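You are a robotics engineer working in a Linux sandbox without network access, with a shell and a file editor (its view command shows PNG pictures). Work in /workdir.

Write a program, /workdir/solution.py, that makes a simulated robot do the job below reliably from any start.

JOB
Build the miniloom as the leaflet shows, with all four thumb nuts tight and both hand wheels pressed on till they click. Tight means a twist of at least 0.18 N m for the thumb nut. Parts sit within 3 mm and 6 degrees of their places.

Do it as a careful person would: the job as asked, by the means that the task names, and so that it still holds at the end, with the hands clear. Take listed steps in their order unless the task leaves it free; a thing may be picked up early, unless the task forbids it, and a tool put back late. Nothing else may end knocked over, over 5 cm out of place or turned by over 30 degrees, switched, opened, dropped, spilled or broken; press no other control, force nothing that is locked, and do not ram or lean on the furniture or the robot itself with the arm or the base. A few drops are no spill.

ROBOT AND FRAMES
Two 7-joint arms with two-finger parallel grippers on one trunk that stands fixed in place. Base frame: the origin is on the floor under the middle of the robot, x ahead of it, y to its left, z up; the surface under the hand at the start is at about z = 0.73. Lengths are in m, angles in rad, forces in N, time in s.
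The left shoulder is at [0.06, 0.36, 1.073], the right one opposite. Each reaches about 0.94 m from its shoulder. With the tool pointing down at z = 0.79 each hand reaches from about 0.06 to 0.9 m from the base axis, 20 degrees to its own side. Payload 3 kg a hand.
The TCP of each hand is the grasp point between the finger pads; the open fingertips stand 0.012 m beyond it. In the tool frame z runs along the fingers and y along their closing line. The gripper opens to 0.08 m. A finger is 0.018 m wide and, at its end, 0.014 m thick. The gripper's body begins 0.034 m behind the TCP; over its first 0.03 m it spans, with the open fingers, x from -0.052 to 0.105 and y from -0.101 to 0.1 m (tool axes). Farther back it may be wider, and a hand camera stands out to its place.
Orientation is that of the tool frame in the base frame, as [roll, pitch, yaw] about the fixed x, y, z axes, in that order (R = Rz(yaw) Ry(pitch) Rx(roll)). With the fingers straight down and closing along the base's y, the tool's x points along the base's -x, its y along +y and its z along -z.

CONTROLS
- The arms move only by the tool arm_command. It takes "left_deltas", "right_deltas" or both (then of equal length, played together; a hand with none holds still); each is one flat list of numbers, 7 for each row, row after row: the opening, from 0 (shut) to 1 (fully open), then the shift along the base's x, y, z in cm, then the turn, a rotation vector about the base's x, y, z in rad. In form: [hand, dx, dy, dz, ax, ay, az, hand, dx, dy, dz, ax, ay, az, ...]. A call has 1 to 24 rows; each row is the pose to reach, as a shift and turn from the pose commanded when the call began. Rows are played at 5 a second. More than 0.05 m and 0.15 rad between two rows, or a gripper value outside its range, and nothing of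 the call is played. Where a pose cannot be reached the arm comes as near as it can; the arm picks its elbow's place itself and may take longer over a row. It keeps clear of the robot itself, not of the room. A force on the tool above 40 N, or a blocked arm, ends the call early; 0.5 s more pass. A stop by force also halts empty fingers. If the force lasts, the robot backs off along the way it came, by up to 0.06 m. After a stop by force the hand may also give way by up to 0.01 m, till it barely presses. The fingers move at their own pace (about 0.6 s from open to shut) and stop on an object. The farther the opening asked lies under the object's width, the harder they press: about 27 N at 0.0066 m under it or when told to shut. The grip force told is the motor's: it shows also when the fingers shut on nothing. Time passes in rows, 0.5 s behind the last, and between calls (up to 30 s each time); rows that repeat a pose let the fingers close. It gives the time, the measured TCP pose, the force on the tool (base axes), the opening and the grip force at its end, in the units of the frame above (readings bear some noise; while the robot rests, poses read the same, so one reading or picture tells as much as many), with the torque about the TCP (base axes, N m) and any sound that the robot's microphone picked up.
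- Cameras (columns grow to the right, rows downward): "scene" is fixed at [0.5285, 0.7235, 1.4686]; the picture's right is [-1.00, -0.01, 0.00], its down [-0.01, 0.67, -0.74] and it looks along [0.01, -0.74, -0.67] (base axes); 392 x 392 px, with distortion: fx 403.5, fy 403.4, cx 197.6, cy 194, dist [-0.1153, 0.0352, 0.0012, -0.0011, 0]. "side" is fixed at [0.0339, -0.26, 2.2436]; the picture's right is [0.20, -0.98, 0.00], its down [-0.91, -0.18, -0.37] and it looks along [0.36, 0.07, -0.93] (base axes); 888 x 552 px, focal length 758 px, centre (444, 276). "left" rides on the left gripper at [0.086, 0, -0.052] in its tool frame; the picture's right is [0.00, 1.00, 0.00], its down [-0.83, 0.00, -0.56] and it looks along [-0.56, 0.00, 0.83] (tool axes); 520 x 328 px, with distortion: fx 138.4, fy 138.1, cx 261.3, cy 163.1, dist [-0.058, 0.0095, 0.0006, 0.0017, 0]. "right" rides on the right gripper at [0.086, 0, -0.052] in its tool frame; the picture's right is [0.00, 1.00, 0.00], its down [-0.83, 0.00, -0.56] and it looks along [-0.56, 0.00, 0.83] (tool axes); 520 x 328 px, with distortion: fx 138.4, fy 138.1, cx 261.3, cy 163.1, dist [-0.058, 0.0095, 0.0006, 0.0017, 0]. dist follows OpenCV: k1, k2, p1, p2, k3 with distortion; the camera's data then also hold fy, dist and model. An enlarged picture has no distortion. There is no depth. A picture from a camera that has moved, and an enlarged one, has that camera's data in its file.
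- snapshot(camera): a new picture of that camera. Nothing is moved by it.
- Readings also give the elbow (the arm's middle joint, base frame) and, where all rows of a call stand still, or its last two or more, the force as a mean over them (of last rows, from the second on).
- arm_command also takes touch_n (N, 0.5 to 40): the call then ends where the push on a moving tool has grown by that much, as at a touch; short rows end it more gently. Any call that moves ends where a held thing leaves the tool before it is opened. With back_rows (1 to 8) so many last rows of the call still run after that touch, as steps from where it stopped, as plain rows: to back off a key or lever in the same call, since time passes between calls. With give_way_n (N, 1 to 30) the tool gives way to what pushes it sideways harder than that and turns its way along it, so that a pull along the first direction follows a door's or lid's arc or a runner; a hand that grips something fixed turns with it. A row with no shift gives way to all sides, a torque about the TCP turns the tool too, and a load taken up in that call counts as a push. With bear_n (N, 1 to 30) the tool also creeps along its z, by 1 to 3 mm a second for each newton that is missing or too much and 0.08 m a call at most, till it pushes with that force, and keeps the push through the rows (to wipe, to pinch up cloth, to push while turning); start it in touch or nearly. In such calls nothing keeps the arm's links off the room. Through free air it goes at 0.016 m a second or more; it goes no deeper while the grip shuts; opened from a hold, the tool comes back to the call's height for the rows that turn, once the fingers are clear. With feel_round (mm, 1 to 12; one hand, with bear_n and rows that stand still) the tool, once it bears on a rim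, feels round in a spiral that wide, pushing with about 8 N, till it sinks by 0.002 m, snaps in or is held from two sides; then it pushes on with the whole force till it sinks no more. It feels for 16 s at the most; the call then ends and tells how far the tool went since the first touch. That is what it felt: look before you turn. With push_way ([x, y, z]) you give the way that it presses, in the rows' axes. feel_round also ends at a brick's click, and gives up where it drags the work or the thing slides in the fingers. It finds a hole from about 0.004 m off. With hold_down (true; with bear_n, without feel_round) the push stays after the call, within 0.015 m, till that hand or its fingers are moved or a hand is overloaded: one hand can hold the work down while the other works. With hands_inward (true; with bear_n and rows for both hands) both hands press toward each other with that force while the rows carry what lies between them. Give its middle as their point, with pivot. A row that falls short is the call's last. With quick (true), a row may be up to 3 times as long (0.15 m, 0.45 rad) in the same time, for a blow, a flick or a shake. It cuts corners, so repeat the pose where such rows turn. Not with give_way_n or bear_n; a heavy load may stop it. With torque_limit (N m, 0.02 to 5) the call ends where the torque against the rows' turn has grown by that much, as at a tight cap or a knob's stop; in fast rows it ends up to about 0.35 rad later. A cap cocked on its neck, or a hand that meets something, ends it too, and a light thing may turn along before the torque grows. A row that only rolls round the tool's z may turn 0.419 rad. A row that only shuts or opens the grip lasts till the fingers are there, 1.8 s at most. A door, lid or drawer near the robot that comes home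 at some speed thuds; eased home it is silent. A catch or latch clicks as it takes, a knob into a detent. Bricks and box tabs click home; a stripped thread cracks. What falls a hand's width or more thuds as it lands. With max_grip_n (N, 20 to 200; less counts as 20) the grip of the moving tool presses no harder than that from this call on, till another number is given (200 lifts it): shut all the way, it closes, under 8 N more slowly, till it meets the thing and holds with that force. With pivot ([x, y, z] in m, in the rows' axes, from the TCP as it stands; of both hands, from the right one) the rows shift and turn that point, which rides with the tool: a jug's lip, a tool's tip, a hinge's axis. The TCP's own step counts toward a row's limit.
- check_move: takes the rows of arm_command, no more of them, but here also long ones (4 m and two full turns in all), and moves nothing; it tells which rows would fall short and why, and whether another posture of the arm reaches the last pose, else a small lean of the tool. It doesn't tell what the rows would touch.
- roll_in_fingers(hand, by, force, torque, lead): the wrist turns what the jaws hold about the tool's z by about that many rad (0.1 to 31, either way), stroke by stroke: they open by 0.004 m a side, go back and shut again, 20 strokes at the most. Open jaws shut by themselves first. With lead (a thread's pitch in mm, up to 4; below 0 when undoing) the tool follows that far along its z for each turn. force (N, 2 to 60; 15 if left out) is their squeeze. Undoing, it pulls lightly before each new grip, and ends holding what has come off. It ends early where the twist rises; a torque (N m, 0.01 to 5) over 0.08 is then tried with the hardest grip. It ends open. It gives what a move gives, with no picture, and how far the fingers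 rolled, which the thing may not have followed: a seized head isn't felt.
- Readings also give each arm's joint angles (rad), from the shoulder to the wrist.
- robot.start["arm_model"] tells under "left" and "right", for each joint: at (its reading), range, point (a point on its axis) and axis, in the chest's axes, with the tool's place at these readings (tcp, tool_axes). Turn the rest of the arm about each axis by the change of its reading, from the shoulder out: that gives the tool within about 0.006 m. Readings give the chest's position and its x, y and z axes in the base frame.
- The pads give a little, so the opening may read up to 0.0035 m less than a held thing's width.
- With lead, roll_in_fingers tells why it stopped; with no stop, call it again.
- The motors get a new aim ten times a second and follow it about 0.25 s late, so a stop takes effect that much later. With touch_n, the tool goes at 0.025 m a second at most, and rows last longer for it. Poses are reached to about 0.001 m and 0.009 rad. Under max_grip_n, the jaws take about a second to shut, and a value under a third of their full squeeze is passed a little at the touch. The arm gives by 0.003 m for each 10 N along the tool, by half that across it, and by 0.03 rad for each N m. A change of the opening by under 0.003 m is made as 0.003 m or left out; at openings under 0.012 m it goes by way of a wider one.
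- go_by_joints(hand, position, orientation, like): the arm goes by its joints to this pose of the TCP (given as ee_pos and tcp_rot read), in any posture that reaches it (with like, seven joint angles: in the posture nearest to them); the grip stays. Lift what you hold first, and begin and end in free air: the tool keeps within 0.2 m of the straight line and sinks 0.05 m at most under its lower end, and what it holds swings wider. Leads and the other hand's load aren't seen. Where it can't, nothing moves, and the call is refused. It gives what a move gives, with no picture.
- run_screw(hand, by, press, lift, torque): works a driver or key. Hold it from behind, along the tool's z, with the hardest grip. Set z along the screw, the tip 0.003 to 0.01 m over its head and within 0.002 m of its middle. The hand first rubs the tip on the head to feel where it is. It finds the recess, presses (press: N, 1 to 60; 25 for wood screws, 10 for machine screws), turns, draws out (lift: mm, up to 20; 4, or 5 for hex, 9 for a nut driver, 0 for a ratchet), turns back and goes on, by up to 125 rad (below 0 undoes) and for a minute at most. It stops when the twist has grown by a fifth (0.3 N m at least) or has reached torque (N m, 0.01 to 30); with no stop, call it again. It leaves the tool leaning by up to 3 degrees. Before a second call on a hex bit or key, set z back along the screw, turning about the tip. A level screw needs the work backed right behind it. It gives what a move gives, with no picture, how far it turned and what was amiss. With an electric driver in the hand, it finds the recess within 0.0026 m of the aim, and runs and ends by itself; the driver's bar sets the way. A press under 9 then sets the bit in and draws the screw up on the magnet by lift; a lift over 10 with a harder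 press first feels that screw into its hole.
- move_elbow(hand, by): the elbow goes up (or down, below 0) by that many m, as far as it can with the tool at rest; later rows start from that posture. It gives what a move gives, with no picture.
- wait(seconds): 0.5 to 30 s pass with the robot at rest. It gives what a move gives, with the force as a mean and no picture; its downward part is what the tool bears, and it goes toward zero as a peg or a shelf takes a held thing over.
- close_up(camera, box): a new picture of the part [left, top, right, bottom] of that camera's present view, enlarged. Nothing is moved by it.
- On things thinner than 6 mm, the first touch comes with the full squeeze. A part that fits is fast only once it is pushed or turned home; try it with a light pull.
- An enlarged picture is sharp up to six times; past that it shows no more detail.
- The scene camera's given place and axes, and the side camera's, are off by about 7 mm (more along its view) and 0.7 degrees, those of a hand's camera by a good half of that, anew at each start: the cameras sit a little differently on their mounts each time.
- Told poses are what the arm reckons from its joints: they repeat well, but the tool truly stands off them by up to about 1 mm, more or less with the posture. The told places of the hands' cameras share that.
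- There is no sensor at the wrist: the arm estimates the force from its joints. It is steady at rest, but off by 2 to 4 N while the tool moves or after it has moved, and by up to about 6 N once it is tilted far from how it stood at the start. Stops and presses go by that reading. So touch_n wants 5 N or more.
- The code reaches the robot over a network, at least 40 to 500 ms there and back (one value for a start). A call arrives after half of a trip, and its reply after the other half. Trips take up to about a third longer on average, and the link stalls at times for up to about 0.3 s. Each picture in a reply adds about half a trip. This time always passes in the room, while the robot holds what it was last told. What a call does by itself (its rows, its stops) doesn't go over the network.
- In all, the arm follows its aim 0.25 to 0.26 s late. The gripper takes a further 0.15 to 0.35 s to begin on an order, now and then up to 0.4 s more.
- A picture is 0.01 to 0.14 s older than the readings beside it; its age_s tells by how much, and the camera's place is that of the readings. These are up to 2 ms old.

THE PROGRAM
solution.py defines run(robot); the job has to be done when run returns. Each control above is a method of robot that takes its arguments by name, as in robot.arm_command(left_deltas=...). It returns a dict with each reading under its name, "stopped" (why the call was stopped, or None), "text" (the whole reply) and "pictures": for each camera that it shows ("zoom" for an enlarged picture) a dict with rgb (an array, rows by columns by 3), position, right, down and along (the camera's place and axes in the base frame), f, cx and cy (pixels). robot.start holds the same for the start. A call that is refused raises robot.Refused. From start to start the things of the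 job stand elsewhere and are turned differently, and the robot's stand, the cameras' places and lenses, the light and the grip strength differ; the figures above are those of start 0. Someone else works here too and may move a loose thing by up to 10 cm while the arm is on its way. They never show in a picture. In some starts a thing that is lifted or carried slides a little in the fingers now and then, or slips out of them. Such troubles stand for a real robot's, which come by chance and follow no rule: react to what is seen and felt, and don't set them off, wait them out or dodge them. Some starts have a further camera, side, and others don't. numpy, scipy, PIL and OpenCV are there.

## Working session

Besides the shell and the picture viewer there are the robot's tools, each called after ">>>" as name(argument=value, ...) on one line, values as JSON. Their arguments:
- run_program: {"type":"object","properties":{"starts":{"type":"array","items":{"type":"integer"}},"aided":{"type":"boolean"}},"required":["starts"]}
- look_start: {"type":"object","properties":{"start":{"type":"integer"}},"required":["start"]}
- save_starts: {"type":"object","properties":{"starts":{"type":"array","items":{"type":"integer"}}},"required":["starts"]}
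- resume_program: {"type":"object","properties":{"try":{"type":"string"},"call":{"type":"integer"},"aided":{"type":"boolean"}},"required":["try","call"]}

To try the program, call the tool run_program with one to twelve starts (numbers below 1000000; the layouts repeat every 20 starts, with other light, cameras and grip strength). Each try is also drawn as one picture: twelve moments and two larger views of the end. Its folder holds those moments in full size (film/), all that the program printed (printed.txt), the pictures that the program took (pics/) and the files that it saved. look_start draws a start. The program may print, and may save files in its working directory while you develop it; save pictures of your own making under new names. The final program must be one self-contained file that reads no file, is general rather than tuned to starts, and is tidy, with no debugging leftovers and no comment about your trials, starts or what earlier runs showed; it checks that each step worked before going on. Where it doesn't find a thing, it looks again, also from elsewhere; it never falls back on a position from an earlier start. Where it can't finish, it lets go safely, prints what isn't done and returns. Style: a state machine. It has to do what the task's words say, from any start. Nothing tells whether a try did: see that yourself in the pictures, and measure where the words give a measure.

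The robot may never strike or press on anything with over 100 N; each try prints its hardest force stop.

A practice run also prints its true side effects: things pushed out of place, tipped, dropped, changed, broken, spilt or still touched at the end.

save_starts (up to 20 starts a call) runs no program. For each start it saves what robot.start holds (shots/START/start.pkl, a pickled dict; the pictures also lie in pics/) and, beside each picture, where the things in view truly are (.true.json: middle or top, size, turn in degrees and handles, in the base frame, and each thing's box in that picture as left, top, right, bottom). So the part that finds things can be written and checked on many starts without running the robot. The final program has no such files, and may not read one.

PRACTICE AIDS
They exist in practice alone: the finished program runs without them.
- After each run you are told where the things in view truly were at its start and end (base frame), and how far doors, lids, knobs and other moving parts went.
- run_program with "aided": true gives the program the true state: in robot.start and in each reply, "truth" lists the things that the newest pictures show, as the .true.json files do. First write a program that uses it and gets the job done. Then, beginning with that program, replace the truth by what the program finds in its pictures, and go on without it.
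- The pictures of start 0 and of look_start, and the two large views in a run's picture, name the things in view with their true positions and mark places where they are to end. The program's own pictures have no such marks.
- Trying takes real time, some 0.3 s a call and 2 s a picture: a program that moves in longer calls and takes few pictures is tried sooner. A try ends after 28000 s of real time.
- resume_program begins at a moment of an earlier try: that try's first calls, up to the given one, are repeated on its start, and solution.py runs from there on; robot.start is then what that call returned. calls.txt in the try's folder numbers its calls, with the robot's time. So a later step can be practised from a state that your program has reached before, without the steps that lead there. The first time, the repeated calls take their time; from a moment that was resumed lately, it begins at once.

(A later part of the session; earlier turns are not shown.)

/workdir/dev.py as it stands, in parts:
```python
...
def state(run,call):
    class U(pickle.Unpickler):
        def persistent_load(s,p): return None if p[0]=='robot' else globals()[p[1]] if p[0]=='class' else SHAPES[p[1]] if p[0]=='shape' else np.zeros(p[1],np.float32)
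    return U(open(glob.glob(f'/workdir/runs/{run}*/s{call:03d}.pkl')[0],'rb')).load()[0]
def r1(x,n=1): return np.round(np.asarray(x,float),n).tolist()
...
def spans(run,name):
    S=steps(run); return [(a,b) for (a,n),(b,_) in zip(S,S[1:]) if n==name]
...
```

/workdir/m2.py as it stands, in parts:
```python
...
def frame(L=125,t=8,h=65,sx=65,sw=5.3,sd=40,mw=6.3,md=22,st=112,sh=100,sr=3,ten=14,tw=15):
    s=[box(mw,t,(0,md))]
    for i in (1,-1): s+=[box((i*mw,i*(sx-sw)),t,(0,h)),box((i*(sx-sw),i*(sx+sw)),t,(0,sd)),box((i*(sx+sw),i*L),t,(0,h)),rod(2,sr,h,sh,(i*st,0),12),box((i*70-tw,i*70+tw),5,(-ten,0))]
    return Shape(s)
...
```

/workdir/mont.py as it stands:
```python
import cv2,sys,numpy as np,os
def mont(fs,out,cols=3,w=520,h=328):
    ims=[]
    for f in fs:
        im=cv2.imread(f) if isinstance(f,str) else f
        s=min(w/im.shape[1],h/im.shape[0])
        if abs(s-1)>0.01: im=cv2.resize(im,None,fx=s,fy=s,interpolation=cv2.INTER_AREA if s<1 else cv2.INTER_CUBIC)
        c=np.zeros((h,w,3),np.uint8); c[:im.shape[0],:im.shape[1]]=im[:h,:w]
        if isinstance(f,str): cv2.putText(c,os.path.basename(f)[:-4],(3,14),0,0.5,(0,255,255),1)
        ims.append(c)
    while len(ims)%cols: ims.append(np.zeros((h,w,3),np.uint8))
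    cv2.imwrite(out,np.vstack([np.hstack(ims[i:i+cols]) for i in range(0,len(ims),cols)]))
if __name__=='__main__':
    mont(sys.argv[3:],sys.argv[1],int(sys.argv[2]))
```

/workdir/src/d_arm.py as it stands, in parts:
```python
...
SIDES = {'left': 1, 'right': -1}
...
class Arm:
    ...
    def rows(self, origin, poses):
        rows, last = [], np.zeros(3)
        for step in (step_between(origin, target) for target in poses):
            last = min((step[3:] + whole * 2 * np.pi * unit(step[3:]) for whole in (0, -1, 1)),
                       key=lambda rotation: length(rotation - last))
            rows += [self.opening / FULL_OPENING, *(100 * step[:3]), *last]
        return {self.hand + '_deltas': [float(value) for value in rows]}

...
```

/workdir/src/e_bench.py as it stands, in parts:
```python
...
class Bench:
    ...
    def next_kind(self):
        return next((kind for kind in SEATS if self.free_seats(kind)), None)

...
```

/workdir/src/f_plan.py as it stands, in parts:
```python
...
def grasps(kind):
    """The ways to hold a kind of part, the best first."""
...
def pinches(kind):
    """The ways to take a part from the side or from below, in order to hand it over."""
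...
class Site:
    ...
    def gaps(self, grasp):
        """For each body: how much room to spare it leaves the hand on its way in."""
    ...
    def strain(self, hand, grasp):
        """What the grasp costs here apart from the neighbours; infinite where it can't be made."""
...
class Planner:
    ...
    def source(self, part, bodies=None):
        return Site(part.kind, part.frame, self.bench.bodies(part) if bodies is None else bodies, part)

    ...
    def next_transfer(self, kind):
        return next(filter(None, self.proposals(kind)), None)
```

View /workdir/pics/a.jpg

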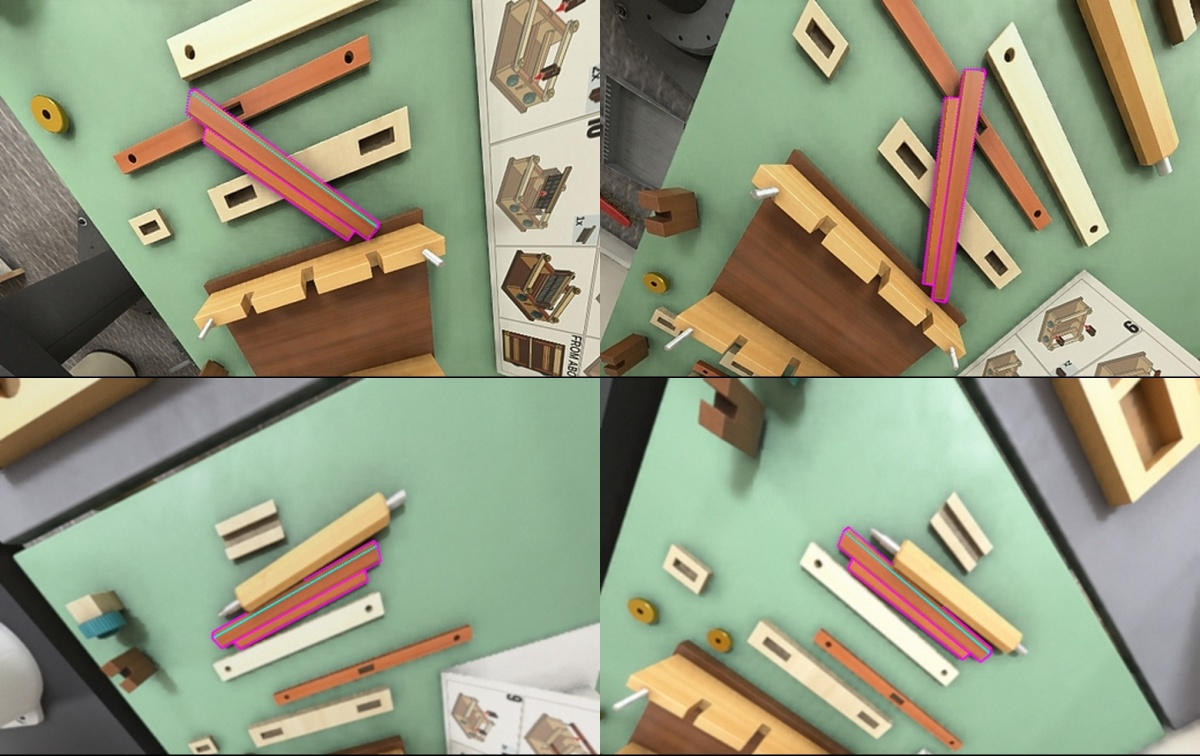

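```bash
cd /workdir && cat > t_why.py <<'E'
from dev import *
import time
for a in sys.argv[1:]:
    run,call=a.split(':'); B=state(run,int(call)); b=B.bench; P=B.planner; k=b.next_kind()
    print(a,k,'barred',len(P.barred))
    for part in b.loose:
        if part.kind!=k: continue
        print(' part',r1((part.centre-b.origin[:3,3])*1e3,0),r1(part.frame[:3,:3].T,2),part.upright)
        src=P.source(part); rows={}
        for g in grasps(k)+pinches(k):
            for h in SIDES:
                s=src.strain(h,g)
                if s<np.inf:
                    gp=src.gaps(g); key=(h,g.width,tuple(bd.kind for bd,x in zip(src.bodies,gp) if x<0)); rows.setdefault(key,[]).append(gp.min())
        for key,v in rows.items(): print('   ',key,len(v),round(max(v)*1e3,1))
    t=time.time(); j=P.next_transfer(k); print(' ->',j and (j.hand,j.kind,round(j.cost,1),j.target.seat is not None,bool(j.sequel)),round(time.time()-t,1))
E
python t_why.py 025_start45:112 025_start45:117 025_start47:113 025_start46:413; cat src/e_bench.py
```

```text
025_start45:112 stretcher barred 0
 part [18.0, 187.0, 11.0] [[0.64, -0.76, 0.03], [0.26, 0.19, -0.95], [0.72, 0.62, 0.32]] False
    ('left', 30, ('frame',)) 12 -1.2
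    ('right', 30, ('frame',)) 14 -1.2
    ('left', 30, ('frame rest', 'frame')) 6 -5.6
    ('right', 30, ('frame rest', 'frame')) 6 -5.6
    ('left', 30, ('frame rest',)) 5 -3.6
    ('right', 30, ('frame rest',)) 7 -3.6
    ('left', 30, ('base', 'frame')) 8 -27.9
    ('right', 30, ('base', 'frame')) 16 -17.4
    ('left', 30, ()) 3 1.3
    ('right', 30, ()) 4 1.3
    ('left', 30, ('base', 'frame rest', 'frame')) 2 -27.8
    ('right', 30, ('base', 'frame rest', 'frame')) 2 -27.8
    ('left', 30, ('frame rest', 'block rest')) 1 -0.8
    ('right', 30, ('frame rest', 'block rest')) 1 -0.8
    ('left', 30, ('block rest',)) 1 -2.6
    ('right', 30, ('block rest',)) 1 -2.6
 -> ('left', 'stretcher', np.float64(7.9), False, True) 0.3
025_start45:117 stretcher barred 0
 part [17.0, 188.0, 11.0] [[0.64, -0.76, 0.03], [0.39, 0.29, -0.87], [0.66, 0.58, 0.48]] False
    ('left', 30, ('base', 'frame')) 12 -28.3
    ('right', 30, ('base', 'frame')) 12 -28.3
    ('left', 30, ('base', 'frame rest', 'frame')) 2 -13.6
    ('right', 30, ('base', 'frame rest', 'frame')) 2 -13.6
    ('left', 30, ('frame rest', 'frame')) 2 -6.6
    ('right', 30, ('frame rest', 'frame')) 2 -6.6
 -> None 0.6
025_start47:113 stretcher barred 0
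 part [40.0, 342.0, -6.0] [[0.99, 0.14, 0.01], [-0.04, 0.37, -0.93], [-0.13, 0.92, 0.38]] False
 -> None 0.3
025_start46:413 rail barred 0
 part [-75.0, -134.0, -7.0] [[0.99, 0.12, -0.0], [-0.05, 0.44, 0.9], [0.11, -0.89, 0.44]] False
 -> None 0.1


# ---------------------------------------------------------------- what stands where

class Body:
    """A thing of a known kind at a known pose. It unpacks as (shape, frame)."""

    def __init__(self, kind, frame, seat=None):
        self.kind, self.shape, self.frame, self.seat = kind, SHAPES[kind], frame, seat

    def __iter__(self):
        return iter((self.shape, self.frame))

    @property
    def centre(self):
        return self.frame[:3, 3]

    @property
    def upright(self):
        return self.frame[2, 2] > 0.998

    @property
    def corners(self):
        return carry(self.frame, self.shape.corners)

    @property
    def skin(self):
        return carry(self.frame, self.shape.skin)


def overlaps(body, others):
    points = body.skin[::3]
    return any(length(other.centre - body.centre) < 0.45
               and other.shape.holds(carry(inverse(other.frame), points), 3.5 * MM).any() for other in others)


class Bench:
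    """All that is known of the table: the plate, what stays put, and the loose and the fitted parts."""

    def __init__(self, plate):
        self.plate = Body('base', plate)
        self.origin = pose(plate[:3, 3])
        self.fixed = [Body(kind, self.origin @ place) for kind, place in RESTS + SURROUNDINGS]
        self.rests = [(kind, self.origin @ place) for kind, place in RESTING]
        self.loose, self.fitted = [], []
        self.table = Body('table', self.origin @ at(0, 0, -PLATE))
        self.low, self.high = self.table.corners.min(0)[:2], self.table.corners.max(0)[:2]

    def bodies(self, *without):
        return [body for body in [self.plate] + self.fixed + self.fitted + self.loose if body not in without]

    def move_plate(self, frame):
        self.plate.frame = frame
        for part in self.fitted:
            part.frame = frame @ part.seat

    def free_seats(self, kind):
        taken = [part.seat[:3, 3] for part in self.fitted if part.kind == kind]
        return [seat for seat in SEATS[kind] if all(length(seat[:3, 3] - place) > 0.03 for place in taken)]

    def next_kind(self):
        return next((kind for kind in SEATS if self.free_seats(kind)), None)

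    def unfound(self, kind):
        return len(self.free_seats(kind)) - sum(part.kind == kind for part in self.loose)

    def when_due(self, kind):
        """The bodies that can't be moved aside when it is this kind's turn."""
        earlier = itertools.takewhile(lambda other: other != kind, SEATS)
        return [self.plate] + self.fixed + self.fitted + [
            Body(other, self.plate.frame @ seat) for other in earlier for seat in self.free_seats(other)]

    def over_plate(self, point):
        return (np.abs(carry(inverse(self.plate.frame), point)[:2]) < (0.13, 0.11)).all()


class Relief:
    """A height map of some bodies, for finding free ground and the height to travel at."""

    CELL = 5 * MM
    CORNER, SIZE = np.array([-0.1, -1.2]), (300, 480)

    def __init__(self, bodies):
        points = np.vstack([body.skin for body in bodies])
        heights = np.full(self.SIZE, TABLE_Z)
        np.maximum.at(heights, self.cells(points), points[:, 2])
        self.heights = ndimage.grey_closing(heights, 4)
        self.padded = np.maximum(ndimage.maximum_filter(heights, 9), TABLE_Z + 0.045)

    def cells(self, points):
        cells = np.clip(np.round((points[..., :2] - self.CORNER) / self.CELL), 0, np.subtract(self.SIZE, 1))
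        return cells[..., 0].astype(int), cells[..., 1].astype(int)

    def room(self, floor):
        """For each cell: how far the ground round it is level at that height."""
        return ndimage.distance_transform_edt(np.abs(self.heights - floor) < 2.5 * MM) * self.CELL

    def route(self, hand, start, goal, load=()):
        """The corners of a way up, across and down that clears everything, or None.
        `load` holds the points of what the hand carries, in the tool's frame."""
        points = np.vstack([PALM.skin, fingers(30).skin, fingers(80).skin, *load])
        routes = []
        for pulls in itertools.product((0, 0.5, 1), repeat=2):
            turns = [shifted(end, X * pull * (np.clip(end[0, 3], 0.45, 0.5) - end[0, 3]))
                     for end, pull in zip((start, goal), pulls)]
            flat = [start] + [corner for corner, pull in zip(turns, pulls) if pull] + [goal]
            height = max(self.height_for(step, points) for step in [start] + through(hand, flat, 0.025))
            corners = [shifted(corner, Z * max(height - corner[2, 3], 0)) for corner in flat]
            least = min(reach_margin(hand, start), reach_margin(hand, goal), 0) - 0.003
            if all(reach_margin(hand, step) > least for step in through(hand, corners, 0.025)[1:]):
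                routes.append((height + 0.01 * sum(pulls), corners + [goal]))
                if height < TABLE_Z + 0.25:
                    break
        return min(routes, key=lambda route: route[0])[1] if routes else None

    def height_for(self, tool, points):
        points = carry(tool, points)
        return tool[2, 3] + (self.padded[self.cells(points)] - points[:, 2]).max() + 0.025
```

```bash
cd /workdir && cat src/g_find.py
```

```text
# ---------------------------------------------------------------- finding things

SURE, LIKELY, DOUBTFUL = 0.75, 0.62, 0.4


def redness(view, points):
    """The red tint at the points (the table has none), and whether the view takes them in."""
    pixels, inside = view.project(points)
    return sample(view.tint[..., 0], pixels.reshape(len(points), -1, 2)).reshape(inside.shape), inside


def find_leaflet(views, origin):
    """The leaflet behind the plate, by the outline of its foot against the table."""
    def band(inset):
        foot = [(inset, y, 0) for y in np.linspace(-190, 190, 12)]
        return np.array(foot + [(0.42 * z, s * (210 - inset), z) for s in BOTH for z in range(15, 90, 15)]) * MM

    places = np.mgrid[0.16:0.27:0.005, -0.2:0.2:0.007, 0:1].reshape(3, -1).T + origin[:3, 3] - PLATE * MM * Z
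    rated = []
    for yaw in range(-9, 10):
        score = 0
        for view, sign in itertools.product(views, BOTH):
            red, inside = redness(view, places[:, None] + carry(at(0, 0, 0, yaw), band(6 * sign)))
            score = score + sign * (np.sign(red - 0.13) * inside).sum(1)
        rated.append((score.max(), pose(places[score.argmax()]) @ at(0, 0, 0, yaw)))
    return Body('leaflet', max(rated, key=lambda pair: pair[0])[1])


def tip_first(frame, views, others):
    """A beam's pose, turned about if its long tip shows at the other end."""
    evidence = []
    for side in BOTH:
        points, reds = carry(frame, np.outer([103, 105, 107], X * side * MM)), []
        for view in views:
            red, inside = redness(view, points)
            beyond = view.eye + (points - view.eye) * ((view.eye[2] - TABLE_Z) / (view.eye[2] - points[:, 2:]))
            if (inside & view.unhidden(beyond, others)).all():
                reds.append(red.mean())
        evidence.append(np.median(reds) if reds else 0.1)
    return frame if evidence[0] >= evidence[1] else frame @ at(0, 0, 0, 180)


def density(tint, kind):
    """How usual the tints are for a kind of thing. All but the table may glare."""
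    def hump(name):
        centre, spread = np.float32(COLOURS.get(name, COLOURS['other']))
        return (1 + (((tint - centre) / spread) ** 2).sum(-1) / 4) ** -3.5 / spread.prod()

    return hump('table') if kind == 'table' else hump(kind.split()[-1]) + 0.03 * hump('glare')


class Backdrop:
    """What a view shows of the known bodies: for each pixel their height, and how usual its colour is for them."""

    def __init__(self, view, bodies):
        self.view = view
        self.height, self.usual = np.zeros(view.rgb.shape[:2], np.float32), density(view.tint, 'other')
        for shape, frame in view.blockers:
            self.height = np.maximum(self.height, view.heights(shape, frame))
        for body in bodies:
            self.add(body)

    def add(self, body):
        heights = self.view.heights(*body)
        nearer = heights > self.height
        self.height[nearer], self.usual[nearer] = heights[nearer], density(self.view.tint[nearer], body.kind)

    def evidence(self, kind, pixels=...):
        """From -1 to 1: how much better the pixels' colours suit a part of this kind than what is known."""
        own = density(self.view.tint[pixels], kind)
        usual = self.usual[pixels] + 0.15 * density(self.view.tint[pixels], 'other')
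        return (own - usual) / (own + usual)


class Volume:
    """The evidence for a kind of part in a grid of cells over the table, and a search for the poses that suit it."""

    CELL = 2.5 * MM

    def __init__(self, kind, backdrops, low, high, upright):
        self.shape, self.corner, self.upright = SHAPES[kind], np.r_[low, TABLE_Z - 2 * self.CELL], upright
        height = np.ptp(self.shape.corners[:, 2]) if upright else 0.17
        size = np.int32(np.r_[np.subtract(high, low), height + 6 * self.CELL] / self.CELL)
        total, count = np.zeros((2, *size[::-1]), np.float32)
        for backdrop in backdrops:
            view, evidence = backdrop.view, backdrop.evidence(kind)
            layers = np.dstack([np.minimum(evidence, 2 * evidence), 2 - backdrop.height])
            lens = np.vstack([np.c_[np.diag(view.focal), view.centre], Z]) @ view.camera[:3, :3].T
            for level in range(size[2]):
                origin = self.corner + level * self.CELL * Z
                seen = cv2.warpPerspective(layers, lens @ np.c_[self.CELL * X, self.CELL * Y, origin - view.eye],
                                           size[:2].tolist(), flags=cv2.WARP_INVERSE_MAP | cv2.INTER_NEAREST)
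                shown = 2 - seen[..., 1] < origin[2]
                total[level] += seen[..., 0] * shown
                count[level] += shown
        self.cells = np.where(count > 0, np.maximum(total / (count + 0.3), -1), np.float32(-0.5)).T
        self.random = np.random.default_rng(0)
        margin = 7 * MM
        points = self.random.uniform(self.shape.corners.min(0) - margin, self.shape.corners.max(0) + margin, (3000, 3))
        depth = self.shape.distance(points)
        self.inside, self.shell = points[depth < 0][:100], points[(depth > 3 * MM) & (depth < margin)][:100]

    def index(self, points):
        cells = np.clip(np.round((points - self.corner) / self.CELL), 0, np.subtract(self.cells.shape, 1))
        return tuple(np.moveaxis(cells.astype(int), -1, 0))

    def score(self, rotations, places):
        inside, shell = (self.cells[self.index(points @ rotations.swapaxes(1, 2) + places[:, None])].mean(1)
                         for points in (self.inside, self.shell))
        return inside - 0.5 * shell

    def climb(self):
        """Random poses on the likeliest cells, the best of them improved step by step: (score, pose), best first."""
        random, upright, draws, kept = self.random, self.upright, 4000, 60
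        likely = np.argwhere(self.cells >= min(0.5 * self.cells.max(), self.cells.max()))
        lies = Rotation.create_group('O').as_matrix()[random.integers(24, size=draws)]
        rotations = turn(np.outer(random.uniform(0, 2 * np.pi, draws), Z))
        if not upright:
            rotations = turn(random.normal(0, 0.3, (draws, 3)) * random.random((draws, 1))) @ rotations @ lies
        places = self.corner + self.CELL * random.choice(likely, draws) \
            - (rotations @ random.choice(self.inside, draws)[..., None])[..., 0]
        if upright:
            places[:, 2] = TABLE_Z - self.shape.corners[:, 2].min()
        scores = self.score(rotations, places)
        best = np.argsort(-scores)[:kept]
        scores, rotations, places = scores[best], rotations[best], places[best]
        middle, spread = self.inside.mean(0), self.inside.var(0)
        for stride in np.geomspace(6, 0.7, 60 if upright else 200) * MM:
            shifts, turns = random.normal(0, stride, (2, kept, 3)) * (random.random((2, kept, 3)) < 0.6)
            if upright:
                shifts[:, 2] = turns[:, :2] = 0
            turned = rotations @ turn(0.7 * turns / np.sqrt(spread.sum() - spread))
            moved = places + shifts + (rotations - turned) @ middle
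            tried = self.score(turned, moved)
            better = tried > scores
            scores[better], rotations[better], places[better] = tried[better], turned[better], moved[better]
        return [(scores[i], pose(places[i], rotations[i])) for i in np.argsort(-scores)]

    def candidates(self):
        """A few unlike poses at the likeliest place, which is then struck out."""
        climbed, frames = self.climb(), []
        middle = carry(climbed[0][1], self.inside.mean(0))
        for score, frame in climbed:
            near = length(carry(frame, self.inside.mean(0)) - middle) < 0.03
            if score > max(climbed[0][0] - 0.3, 0.3) and near and all(
                    np.abs(frame[:3, 2] - other[:3, 2]).max() > 0.3 or abs(frame[:3, 0] @ other[:3, 0]) < 0.95
                    or length(frame[:3, 3] - other[:3, 3]) > 7 * MM for other in frames):
                frames.append(frame)
        likely = self.corner + self.CELL * np.argwhere(self.cells > 0)
        self.cells[self.index(likely[self.shape.distance(carry(inverse(climbed[0][1]), likely)) < 6 * MM])] = 0
        return frames[:4 if self.upright else 12]


class Sighting:
    """A part's pose as the pictures give it, and how sure that is (about 0 to 1)."""

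    def __init__(self, found, support):
        self.frame, self.fit, self.support = found.frame, found, support
        self.sure = 0.5 * found.quality + 0.25 * found.weakest + 0.25 * support


class Scene:
    """Some views, and the bodies in them that are already known."""

    def __init__(self, views, table, known):
        self.views, self.known = views, list(known)
        self.backdrops = [Backdrop(view, [table] + self.known) for view in views]

    def add(self, body):
        self.known.append(body)
        for backdrop in self.backdrops:
            backdrop.add(body)

    def nearest(self, point):
        return sorted(self.views, key=lambda view: length(view.eye - point) - view.project(point)[1])[:4]

    def support(self, kind, frame):
        """The mean evidence of the pixels that a part would take up."""
        views = self.nearest(frame[:3, 3])
        evidence = np.concatenate([backdrop.evidence(kind, backdrop.view.heights(SHAPES[kind], frame) > backdrop.height)
                                   for backdrop in self.backdrops if backdrop.view in views])
        return evidence.sum() / (len(evidence) + 100)

    def locate(self, kind, frame, spread):
        """Fits a part near `frame`, within `spread` mm; if it lies level, only its place and turn on the table."""
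        reach = np.ptp(SHAPES[kind].corners, axis=0) / 2
        swing = np.degrees(1.5 * spread * MM / np.sqrt(reach @ reach - reach ** 2))
        up = np.abs(frame[2, :3])
        level = up.max() > 0.9999
        freedom = np.r_[spread, spread, spread, swing] * (np.r_[1 - 0.9 * up, up + 1e-3] if level else 1)
        found = fit([(SHAPES[kind], ALONE)], frame, self.nearest(frame[:3, 3]), self.known, freedom,
                    np.geomspace(0.8 * spread, 1.5, 5 if level else 8), frame[:3, :3], slack=0.6 if len(self.views) < 3 else 1.2)
        return Sighting(found, self.support(kind, found.frame))

    def right_way_round(self, kind, sighting):
        """The sighting, or a clearly surer one with the part turned over where it lies."""
        frame, shape = sighting.frame, SHAPES[kind]
        if kind == 'beam':
            return self.locate(kind, tip_first(frame, self.nearest(frame[:3, 3]), self.known), 4)
        middle, rivals = pose(shape.skin.mean(0)), []
        for rotation in (X / 2,) if kind in ('keeper', 'rail') else (X, Y, Z):
            turned = frame @ middle @ pose(rotation=turn(np.pi * rotation)) @ inverse(middle)
            rise = carry(frame, shape.corners)[:, 2].min() - carry(turned, shape.corners)[:, 2].min()
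            rivals.append(self.locate(kind, shifted(turned, rise * Z), 5))
        rival = max(rivals, key=lambda other: other.sure)
        return rival if rival.sure > sighting.sure + 0.03 else sighting

    def best_of(self, kind, frames, upright):
        """The surest sighting from any of these poses that does not run into a known body, or None."""
        sightings = [self.locate(kind, frame, 7) for frame in frames]
        best = max((sighting for sighting in sightings if not overlaps(Body(kind, sighting.frame), self.known)),
                   key=lambda sighting: sighting.sure, default=None)
        return self.right_way_round(kind, best) if best and (kind == 'beam' or not upright) else best


def find_parts(bench, views, low, high, guesses, upright):
    """Adds to the bench the missing parts that the views show at the guessed poses or within the bounds,
    the large and the clear ones first. Returns the places that are worth a closer look."""
    scene, leads = Scene(views, bench.table, bench.bodies()), {}
    low, high = np.maximum(low, bench.low - 0.03), np.minimum(high, bench.high + 0.06)

    def tries(kind):
        yield from ([frame] for other, frame in guesses if other == kind)
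        volume = Volume(kind, scene.backdrops, low, high, upright)
        yield from (volume.candidates() for _ in range(bench.unfound(kind) + 3))

    for bar, kind in itertools.product((SURE, LIKELY), sorted(SEATS, key=lambda kind: -len(SHAPES[kind].skin))):
        for frames in tries(kind) if bench.unfound(kind) else ():
            sighting = scene.best_of(kind, frames, upright)
            if sighting and sighting.sure > bar:
                bench.loose.append(Body(kind, settled(kind, sighting.frame)))
                scene.add(bench.loose[-1])
                if not bench.unfound(kind):
                    break
            elif sighting and bar == LIKELY and sighting.sure > leads.get(kind, (DOUBTFUL,))[0]:
                leads[kind] = sighting.sure, sighting.frame[:3, 3]
    return [place for kind, (_, place) in leads.items() if bench.unfound(kind)]


def settled(kind, frame):
    """The most nearly upright of the poses that look alike; one that all but lies flat is laid flat."""
    alike = {'keeper': 180, 'rail': 180, 'beam': 45, 'wheel': 1}.get(kind, 360)
    frame = max((frame @ pose(rotation=turn(X * np.radians(roll))) for roll in range(0, 360, alike)),
                key=lambda rolled: rolled[2, 2])
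    middle = pose(SHAPES[kind].skin.mean(0))
    face = np.argmax(np.abs(frame[2, :3]))
    tilt = Rotation.align_vectors([Z], [frame[:3, face] * np.sign(frame[2, face])])[0].as_rotvec()
    flat = nudged(frame @ middle, np.r_[0, 0, 0, tilt]) @ inverse(middle)
    corners = carry(flat, SHAPES[kind].corners)
    gap = corners[:, 2].min() - TABLE_Z
    if gap < 1.5 * MM and (length(tilt) < 0.3 or kind == 'beam'):
        return shifted(flat, -gap * Z)
    return flat if length(corners - carry(frame, SHAPES[kind].corners)).max() < 2 * MM else frame


def fit_loom(bench, views, spread):
    """Fits the plate together with the parts that sit firmly on it, from several starts if the first fits badly."""
    firm = [part for part in bench.fitted if part.kind in ('frame', 'keeper', 'block')]
    members = [(bench.plate.shape, ALONE)] + [(part.shape, part.seat) for part in firm]
    others = [body for body in bench.bodies(bench.plate, *firm) if length(body.centre - bench.plate.centre) < 0.22]

    def attempt(shift):
        start = shifted(bench.plate.frame, shift * MM)
        return fit(members, start, views, others, (spread, spread, 1, 0.2, 0.2, spread / 3),
                   np.geomspace(spread, 1, 6), expected=levelled(start))

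    best = attempt(0 * X)
    if best.merit < 1.2:
        rival = max((attempt(far * way) for far in (6, -6, 13, -13) for way in (X, Y)), key=lambda found: found.merit)
        best = rival if rival.merit > best.merit + 0.15 else best
    return best


def find_base(view, known):
    """The base plate as one view gives it, or None."""
    scene = Scene([view], Body('table', pose((0.47, 0.1, TABLE_Z))), known)
    frames = Volume('base', scene.backdrops, (0.2, -0.45), (0.9, 0.4), True).candidates()
    sighting = max((scene.locate('base', start, 20) for frame in frames for start in (frame, pose(frame[:3, 3]))),
                   key=lambda found: found.sure, default=None)
    if sighting is None or sighting.support < 0.4:
        return None
    return levelled(sighting.frame if sighting.frame[0, 0] > 0 else sighting.frame @ at(0, 0, 0, 180))


def levelled(plate):
    return pose((*plate[:2, 3], TABLE_Z + PLATE * MM), turn(Z * np.arctan2(plate[1, 0], plate[0, 0])))


def fit_held(part, held, tool, views, others):
    """Fits a part in the fingers; `held` is its pose in the tool's frame as last known.
    If that no longer matches, the ways it can slide between the pads are tried."""
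    def attempt(grip, slide, freedom, reaches):
        start = grip @ pose(np.array([slide[0], 0, slide[1]]) * MM, turn(Y * np.radians(slide[2])))
        return fit([(part.shape, held)], start, views, others, freedom, reaches, tool[:3, :3])

    best = attempt(tool, (0, 0, 0), (1.5, 0.7, 1, 0.3, 1, 0.4), (2.5, 2, 1.5, 1, 1))
    while best.merit < 1.5:
        slid = max((attempt(best.frame, slide, (4, 0.5, 3, 0.2, 4, 0.3), (4, 3, 2, 1.5, 1))
                    for slide in itertools.product((0, -6, 6), (0, -5, 7), (0, -5, 5, -11, 11))),
                   key=lambda found: found.merit)
        if slid.merit < best.merit + 0.1:
            break
        best = slid
    best.frame = inverse(tool) @ best.frame @ held
    return best
```

```bash
cd /workdir; grep -h -iE "left the|leaves|slipp|not in the fingers" runs/*/printed.txt | sed -E 's/[0-9.]+//g' | sort | uniq -c | sort -rn | cut -c1-160 | head -30
```

```text
      3 sight: stopped in row  (right hand): the held thing left the tool; the commanded pose is now the measured one
      1 lift: stopped in row  (right hand): the held thing left the tool; the commanded pose is now the measured one
      1 grasp: the rail is not in the fingers
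```

```bash
cd /workdir && cat src/d_arm.py x_dev.py
```

```text
# ---------------------------------------------------------------- the arms

SHOULDERS = {'left': np.array([0.06, 0.36, 1.073]), 'right': np.array([0.06, -0.36, 1.073])}
SIDES = {'left': 1, 'right': -1}
PARKED = {'left': pose((0.32, 0.70, 1.12), DOWN), 'right': pose((0.42, -0.56, 1.14), DOWN)}
WRIST_MIDDLE, WRIST_SWING = -0.785, 2.7
FLANGE = 0.207


def reach_margin(hand, tool):
    """How far (m) a tool pose lies inside the arm's reach; the wrist's roll counts 0.1 m a radian."""
    out = (tool[:3, 3] - FLANGE * tool[:3, 2] - SHOULDERS[hand]) @ tool[:3, :3]
    span = np.hypot(out[2], np.hypot(out[0], out[1]) - 0.088)
    roll = wrap(SIDES[hand] * np.arctan2(-out[1], -out[0]) - WRIST_MIDDLE)
    return min(0.71 - span, 0.5 * (span - 0.215), 0.1 * (WRIST_SWING - abs(roll)))


def lean_and_yaw(hand, tool):
    """Splits a tool pose into a lean and a yaw, the yaw counted the way the wrist can go."""
    along = tool[:3, 2]
    lean = unit(np.cross(-Z, along)) * np.arccos(np.clip(-along[2], -1, 1))
    level = turn(-lean) @ tool[:3, :3] @ DOWN
    out = tool[:3, 3] - FLANGE * along - SHOULDERS[hand]
    middle = np.arctan2(out[1], out[0]) + SIDES[hand] * WRIST_MIDDLE
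    return lean, middle + wrap(np.arctan2(level[1, 0], level[0, 0]) - middle)


def between(hand, first, second, stride, swing=0.13):
    """Poses from the first (left out) to the second in even steps."""
    (lean0, yaw0), (lean1, yaw1) = lean_and_yaw(hand, first), lean_and_yaw(hand, second)
    if abs(wrap(yaw1 - yaw0)) < 0.1 and length(second[:2, 3] - first[:2, 3]) < 0.05:
        yaw1 = yaw0 + wrap(yaw1 - yaw0)
    shift = second[:3, 3] - first[:3, 3]
    count = int(np.ceil(max(length(shift) / stride, np.hypot(length(lean1 - lean0), yaw1 - yaw0) / swing, 1e-3)))
    return [pose(first[:3, 3] + share * shift,
                 turn(lean0 + share * (lean1 - lean0)) @ turn(Z * (yaw0 + share * (yaw1 - yaw0))) @ DOWN)
            for share in np.arange(1, count + 1) / count]


def through(hand, corners, stride, swing=0.13, dwell=0):
    """Even steps through the corners (the first left out), repeating each corner `dwell` times."""
    return [step for first, second in zip(corners, corners[1:])
            for step in between(hand, first, second, stride, swing) + [second] * dwell]


class Arm:
    """One arm with its gripper and camera. Moves count from the measured pose, which evens out sag."""

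    def __init__(self, robot, hand):
        self.robot, self.hand = robot, hand
        self.opening, self.mount, self.sounds = FULL_OPENING, np.eye(4), ''
        self.read(robot.start)
        self.lens = View(robot.start['pictures'][hand])
        self.lens_tool = self.pose

    def read(self, reply):
        """Takes in a reply and returns why its call was stopped, or None."""
        self.sounds += ' '.join(line for line in reply['text'].splitlines() if line.startswith('heard'))
        self.joints = np.array(reply[self.hand + '_joint angles'])
        self.roll = SIDES[self.hand] * (WRIST_MIDDLE - self.joints[6])
        self.pose = pose(reply[self.hand + '_ee_pos'],
                         Rotation.from_euler('xyz', reply[self.hand + '_tcp_rot']).as_matrix())
        self.width = reply[self.hand + '_grip_width']
        self.force, self.torque = (np.array(reply[self.hand + name]) for name in ('_force', '_wrist_torque'))
        return reply.get('stopped')

    def rows(self, origin, poses):
        rows, last = [], np.zeros(3)
        for step in (step_between(origin, target) for target in poses):
            last = min((step[3:] + whole * 2 * np.pi * unit(step[3:]) for whole in (0, -1, 1)),
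                       key=lambda rotation: length(rotation - last))
            rows += [self.opening / FULL_OPENING, *(100 * step[:3]), *last]
        return {self.hand + '_deltas': [float(value) for value in rows]}

    def play(self, poses, **options):
        """Runs through the poses and returns why it stopped short, or None."""
        origin = self.pose
        for first in range(0, len(poses), 22):
            batch = poses[first:first + 22]
            stopped = self.read(self.robot.arm_command(**self.rows(origin, batch), **options))
            origin = batch[-1]
            if stopped:
                return stopped
            if length(step_between(origin, self.pose) * (1, 1, 1, 0.2, 0.2, 0.2)) > 0.025:
                return 'the arm fell short'
        return None

    def move(self, *corners, stride=0.04, **options):
        return self.play(through(self.hand, [self.pose, *corners], stride, dwell=1), **options)

    def twist(self, angle, sink=0.0, swing=0.41, **options):
        """Lowers the upright tool by `sink`, then turns it clockwise as seen from above."""
        steps = np.linspace(0, -angle, int(abs(angle) / swing) + 2)
        return self.play([nudged(self.pose, np.r_[-sink * Z, step * Z]) for step in steps], **options)

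    def straighten(self):
        """In free air: brings the elbow back over the line from shoulder to wrist, if it has wandered off."""
        if abs(self.joints[2]) > 0.4:
            out, like = carry(self.pose, -FLANGE * Z) - SHOULDERS[self.hand], self.joints.copy()
            like[[0, 1, 2, 4]] = -SIDES[self.hand] * np.arctan2(out[1], out[0]), like[1] * np.cos(like[2]), 0, 0
            with contextlib.suppress(self.robot.Refused):
                self.read(self.robot.go_by_joints(
                    hand=self.hand, position=self.pose[:3, 3].tolist(), like=like.tolist(),
                    orientation=Rotation.from_matrix(self.pose[:3, :3]).as_euler('xyz').tolist()))

    def can_follow(self, corners):
        steps = through(self.hand, [self.pose, *corners], 1.0, 1.2)
        try:
            return 'fall short' not in self.robot.check_move(**self.rows(self.pose, steps[:24]))['text']
        except self.robot.Refused:
            return False

    def grip(self, opening):
        self.opening = min(opening, FULL_OPENING)
        self.play([self.pose] * 4)

    def holds(self, width):
        """Whether the shut fingers stand as far apart as on a thing that many mm wide."""
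        return abs(self.width / MM - width + 1) < 3.5

    def window(self, points):
        """The part of the camera's picture that shows the points."""
        pixels = self.lens.project(carry(self.lens_tool @ inverse(self.pose), points))[0]
        size = np.array(self.lens.rgb.shape[1::-1])
        low = np.clip(pixels.min(0) - 12, 0, size - 70)
        return np.r_[low, np.clip(pixels.max(0) + 12, low + 70, size)]

    def look(self, window):
        picture = self.robot.close_up(camera=self.hand, box=[int(value) for value in window])['pictures']['zoom']
        return View(picture, self.mount, [(fingers(round(self.width / MM)), self.pose), (PALM_BODY, self.pose)])


# ======== dev hooks
import pickle,time,zlib,base64
DEV={'calls':0,'n':0,'t':time.time(),'reply':{}}
def r1(x,n=1): return np.round(np.asarray(x,float),n).tolist()
class Spy:
    def __init__(s,r): s._r=r; s.start=r.start; s.Refused=r.Refused
    def __getattr__(s,n):
        def f(**k):
            DEV['calls']+=1; r=getattr(s._r,n)(**k)
            if n in('close_up','snapshot'): DEV['meta']={a:b for a,b in list(r['pictures'].values())[-1].items() if a!='rgb'}; DEV['meta']['truth']=r.get('truth')
            if 'time_s' in r: DEV['reply']=r
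            if r.get('stopped'): log('   stop:',r['stopped'][:110])
            if 'feel_round' in k: log('   feel:',' | '.join(l for l in r['text'].split('\n') if not l.startswith(('left','right_','time_s','chest','right joints')))[:400])
            if r.get('stopped') and DEV['B'].held is not None: log('      at',r1((np.array(r[DEV['B'].arm.hand+'_ee_pos'])-DEV['B'].goal()[:3,3])*1e3))
            if 'out of reach' in r['text']: log('   reach:',[l for l in r['text'].split('\n') if 'out of reach' in l][0][:250])
            if n=='check_move' and 'fall short' in r['text']: log('   check:',r['text'][:260])
            for l in r['text'].split('\n'):
                if any(w in l for w in ('sound','click','thud','crack','hear')): log('   heard:',l[:200])
            return r
        return f
LOG=open('log.txt','w')
def log(*a): print(*a,file=LOG,flush=True)
def draw(name,views,bodies,others=()):
    ims=[]
    for v in views:
        s=min(780/v.rgb.shape[1],492/v.rgb.shape[0]); im=cv2.resize(v.rgb[...,::-1].astype(np.uint8),None,fx=s,fy=s,interpolation=cv2.INTER_CUBIC)
        bl=v.blockers; v.blockers=bl[:2]; bs=bl[2:]+bodies
        for i,(sh,T) in enumerate(bs):
            e=Edges(v,sh,T,[b for k,b in enumerate(bs) if k!=i]+list(others))
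            for p,o in zip(v.project(carry(T,sh.points[e.index]))[0],e.outline): cv2.circle(im,tuple(int(x) for x in ((p+.5)*s-.5)*16),14,((255,0,255) if i==0 else (255,0,0)) if o else (255,255,0),-1,cv2.LINE_AA,4)
        v.blockers=bl; c=np.zeros((492,780,3),np.uint8); c[:im.shape[0],:im.shape[1]]=im[:492,:780]; ims.append(c)
    cv2.imwrite(f"o{DEV['calls']:03d}_{name}.jpg",np.hstack(ims))
_locate,_fit_held,_fit_loom,_step=Scene.locate,fit_held,fit_loom,Builder.step
def locate(S,kind,frame,spread):
    x=_locate(S,kind,frame,spread)
    if DEV['state'] in('inspect','check'):
        log('   locate',kind,r1([x.sure,x.fit.quality,x.support],2),r1(step_between(frame,x.frame)*1e3)); draw(kind,S.views[:2],[(SHAPES[kind],x.frame)],S.known)
    return x
Scene.locate=locate; _bo=Scene.best_of
def bo(S,kind,frames,upright):
    x=_bo(S,kind,frames,upright)
    if x and x.sure>.4 and DEV['B'].job:
        log('   cand',kind,upright,r1([x.sure,x.fit.quality,x.support],2),r1(x.frame[:3,3]*1e3,0),r1(x.frame[2,:3],2))
        if x.sure>LIKELY: draw('found_'+kind,S.nearest(x.frame[:3,3])[:2],[(SHAPES[kind],x.frame)],S.known)
    return x
Scene.best_of=bo
def fit_held(part,held,tool,views,others):
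    F=_fit_held(part,held,tool,views,others); log('   held',r1([F.quality,F.weakest],2),F.count,r1(step_between(held,F.frame)*1e3)); return F
def fit_loom(bench,views,spread):
    F=_fit_loom(bench,views,spread); log('   loom',r1([F.quality,F.weakest],2),F.count,r1(step_between(bench.origin,F.frame)*1e3))
    draw('loom',views[-2:],[(bench.plate.shape,F.frame)]+[(p.shape,F.frame@p.seat) for p in bench.fitted]); return F
class Pk(pickle.Pickler):
    def persistent_id(s,o):
        if isinstance(o,Spy): return ('robot',)
        if isinstance(o,type) and globals().get(o.__name__) is o and o.__name__!='Rotation': return ('class',o.__name__)
        if isinstance(o,Shape) and o in SHAPES.values(): return ('shape',next(k for k,v in SHAPES.items() if v is o))
        if isinstance(o,np.ndarray) and o.size>20000: return ('zeros',o.shape)
def unpk(f,robot):
    class U(pickle.Unpickler):
        def persistent_load(s,p): return robot if p[0]=='robot' else globals()[p[1]] if p[0]=='class' else SHAPES[p[1]] if p[0]=='shape' else np.zeros(p[1],np.float32)
    return U(f).load()
def dstep(B,state):
    n=state.__name__; DEV['B']=B; DEV['state']=n; j=B.job; x=''
    if j:
        for st in (j.source,j.target,(j.sequel or j).target): st.__dict__.pop('crowd',None)
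    with open(f"s{DEV['calls']:03d}.pkl",'wb') as f: Pk(f).dump((B,n))
    if n=='approach':
        g=j.grasp.tool; x=f"== {j.hand} {j.kind} mid {inverse(g)[0,3]*1e3:.0f} pitch {np.degrees(np.arcsin(g[2,0])):.0f} cost {j.cost:.1f} from {r1((j.part.centre-B.bench.origin[:3,3])*1e3,0)} to {r1((j.target.frame[:3,3]-B.bench.origin[:3,3])*1e3,0)} {'HANDOVER' if j.sequel else 'ASIDE' if j.target.seat is None else ''}"
    elif B.held is not None and n not in('lift','carry','recover','withdraw'): x=f"short {B.shortfall():.1f} err {r1(step_between(B.goal(B.shortfall()),B.arm.pose)*1e3)} F {r1(B.arm.force)} w {B.arm.width*1e3:.1f}"
    if n in('screw','regrip','release') and j.kind=='nut': x+=f" h {B.height:.1f} proofs {B.proofs} roll {B.arm.roll:.1f} gf {DEV['reply'][B.arm.hand+'_gripper_force']}"
    if n in('inspect','insert','recover') and hasattr(B.arm,'joints'): x+=f" q {r1(B.arm.joints)}"
    log(f"{DEV['calls']} t{DEV['reply'].get('time_s',0):.0f} r{time.time()-DEV['t']:.0f} {n}",x)
    if STOP(B,n): return None
    out=_step(B,state)
    if n in('survey','search'): log('   MISSING',[k for k in SEATS if B.bench.unfound(k)],len(B.leads))
    return out
Builder.step=dstep
_look=Arm.look
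def look(a,*p,**k):
    v=_look(a,*p,**k)
    with open('looks.pkl','ab') as f: pickle.dump((DEV['calls'],DEV['meta'],a.mount,a.pose,a.width),f)
    return v
Arm.look=look
def STOP(B,n): return False
RESUME=None
def EXP(B,n): return getattr(B,n)
def run(robot):
    robot=Spy(robot)
    if RESUME is None: return Builder(robot).run()
    import io
    B,n=unpk(io.BytesIO(zlib.decompress(base64.b64decode(RESUME[1]))),robot); DEV['calls']=RESUME[0]; DEV['B']=B
    state=EXP(B,n)
    while state: state=B.step(state)
def st(B,tag='',a=None):
    r=DEV['reply']; a=a or B.arm; print(tag,f"t{r['time_s']:.0f} r{time.time()-DEV['t']:.0f} short {B.shortfall():.1f} err {r1(step_between(B.goal(B.shortfall()),B.arm.pose)*1e3)} F {r1(a.force)} T {r[a.hand+'_wrist_torque']} w {a.width*1e3:.1f}")
def txt(): t=DEV['reply']['text']; print('  >>',' | '.join(l for l in t.split('\n') if not l.startswith(('left_','right_','time_s','chest','Waits')))[:700])
```

```bash
cd /workdir; cat t_drop.py; cat ed.py; python - <<'E'
from dev import *
print(spans('025_start48','search'))
E
```

```text
from dev import *
import time
REC=[]; _b=Scene.best_of
def bo(s,k,f,l):
    r=_b(s,k,f,l); REC.append((k,len(f),r)); return r
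Scene.best_of=bo
for arg in sys.argv[1:]:
    r,a=arg.split(':'); a,b=next(p for p in spans(r,'search') if p[0]==int(a)); B=state(r,a); V=views_of(r,a,b,B); bench=B.bench; REC.clear()
    c=(B.leads[0] if hasattr(B,'leads') else B.last_seen if B.last_seen is not None else np.array([.47,-.5]))[:2]
    bench.table=Body('table',bench.origin@at(0,0,-PLATE)); n=len(bench.loose); t=time.process_time()
    find_parts(bench,V,c-.25,c+.25,[(k,bench.origin@p) for k,p in RESTING],False)
    print(arg,f'{time.process_time()-t:.0f}s',len(bench.loose)-n,*[f"{k} {m}:"+(f"{x.sure:.2f}({x.fit.quality:.2f},{x.fit.weakest:.2f},{x.support:.2f})" if x else '') for k,m,x in REC[:6]],*[(r1(p.centre*1e3,0),r1(p.frame[2,:3],2)) for p in bench.loose[n:]])
    P=bench.loose[n:] or [Body(k,x.frame) for k,m,x in sorted([q for q in REC if q[2]],key=lambda q:-q[2].sure)[:1]]
    v=sorted(V,key=lambda v:length(v.eye[:2]-c))[1]; im=overlay(v,[tuple(p) for p in P],2,bench.fitted); cv2.putText(im,arg+' '+str(len(bench.loose)-n),(5,30),0,1,(0,0,255),2); cv2.imwrite(f"/tmp/d_{arg.replace(':','_')}.jpg",im)
def ed(p,*pairs):
    p='/workdir/'+p; s=open(p).read()
    for a,b in zip(pairs[::2],pairs[1::2]):
        assert s.count(a)>=1,('missing',a)
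        s=s.replace(a,b)
    open(p,'w').write(s)
def sub(p,start,end,new):
    p='/workdir/'+p; s=open(p).read(); i=s.index(start); j=s.index(end,i+1) if end else len(s)
    open(p,'w').write(s[:i]+new+s[j:])
[(112, 120), (167, 176), (242, 250), (263, 272), (306, 315), (367, 378), (402, 411)]
```

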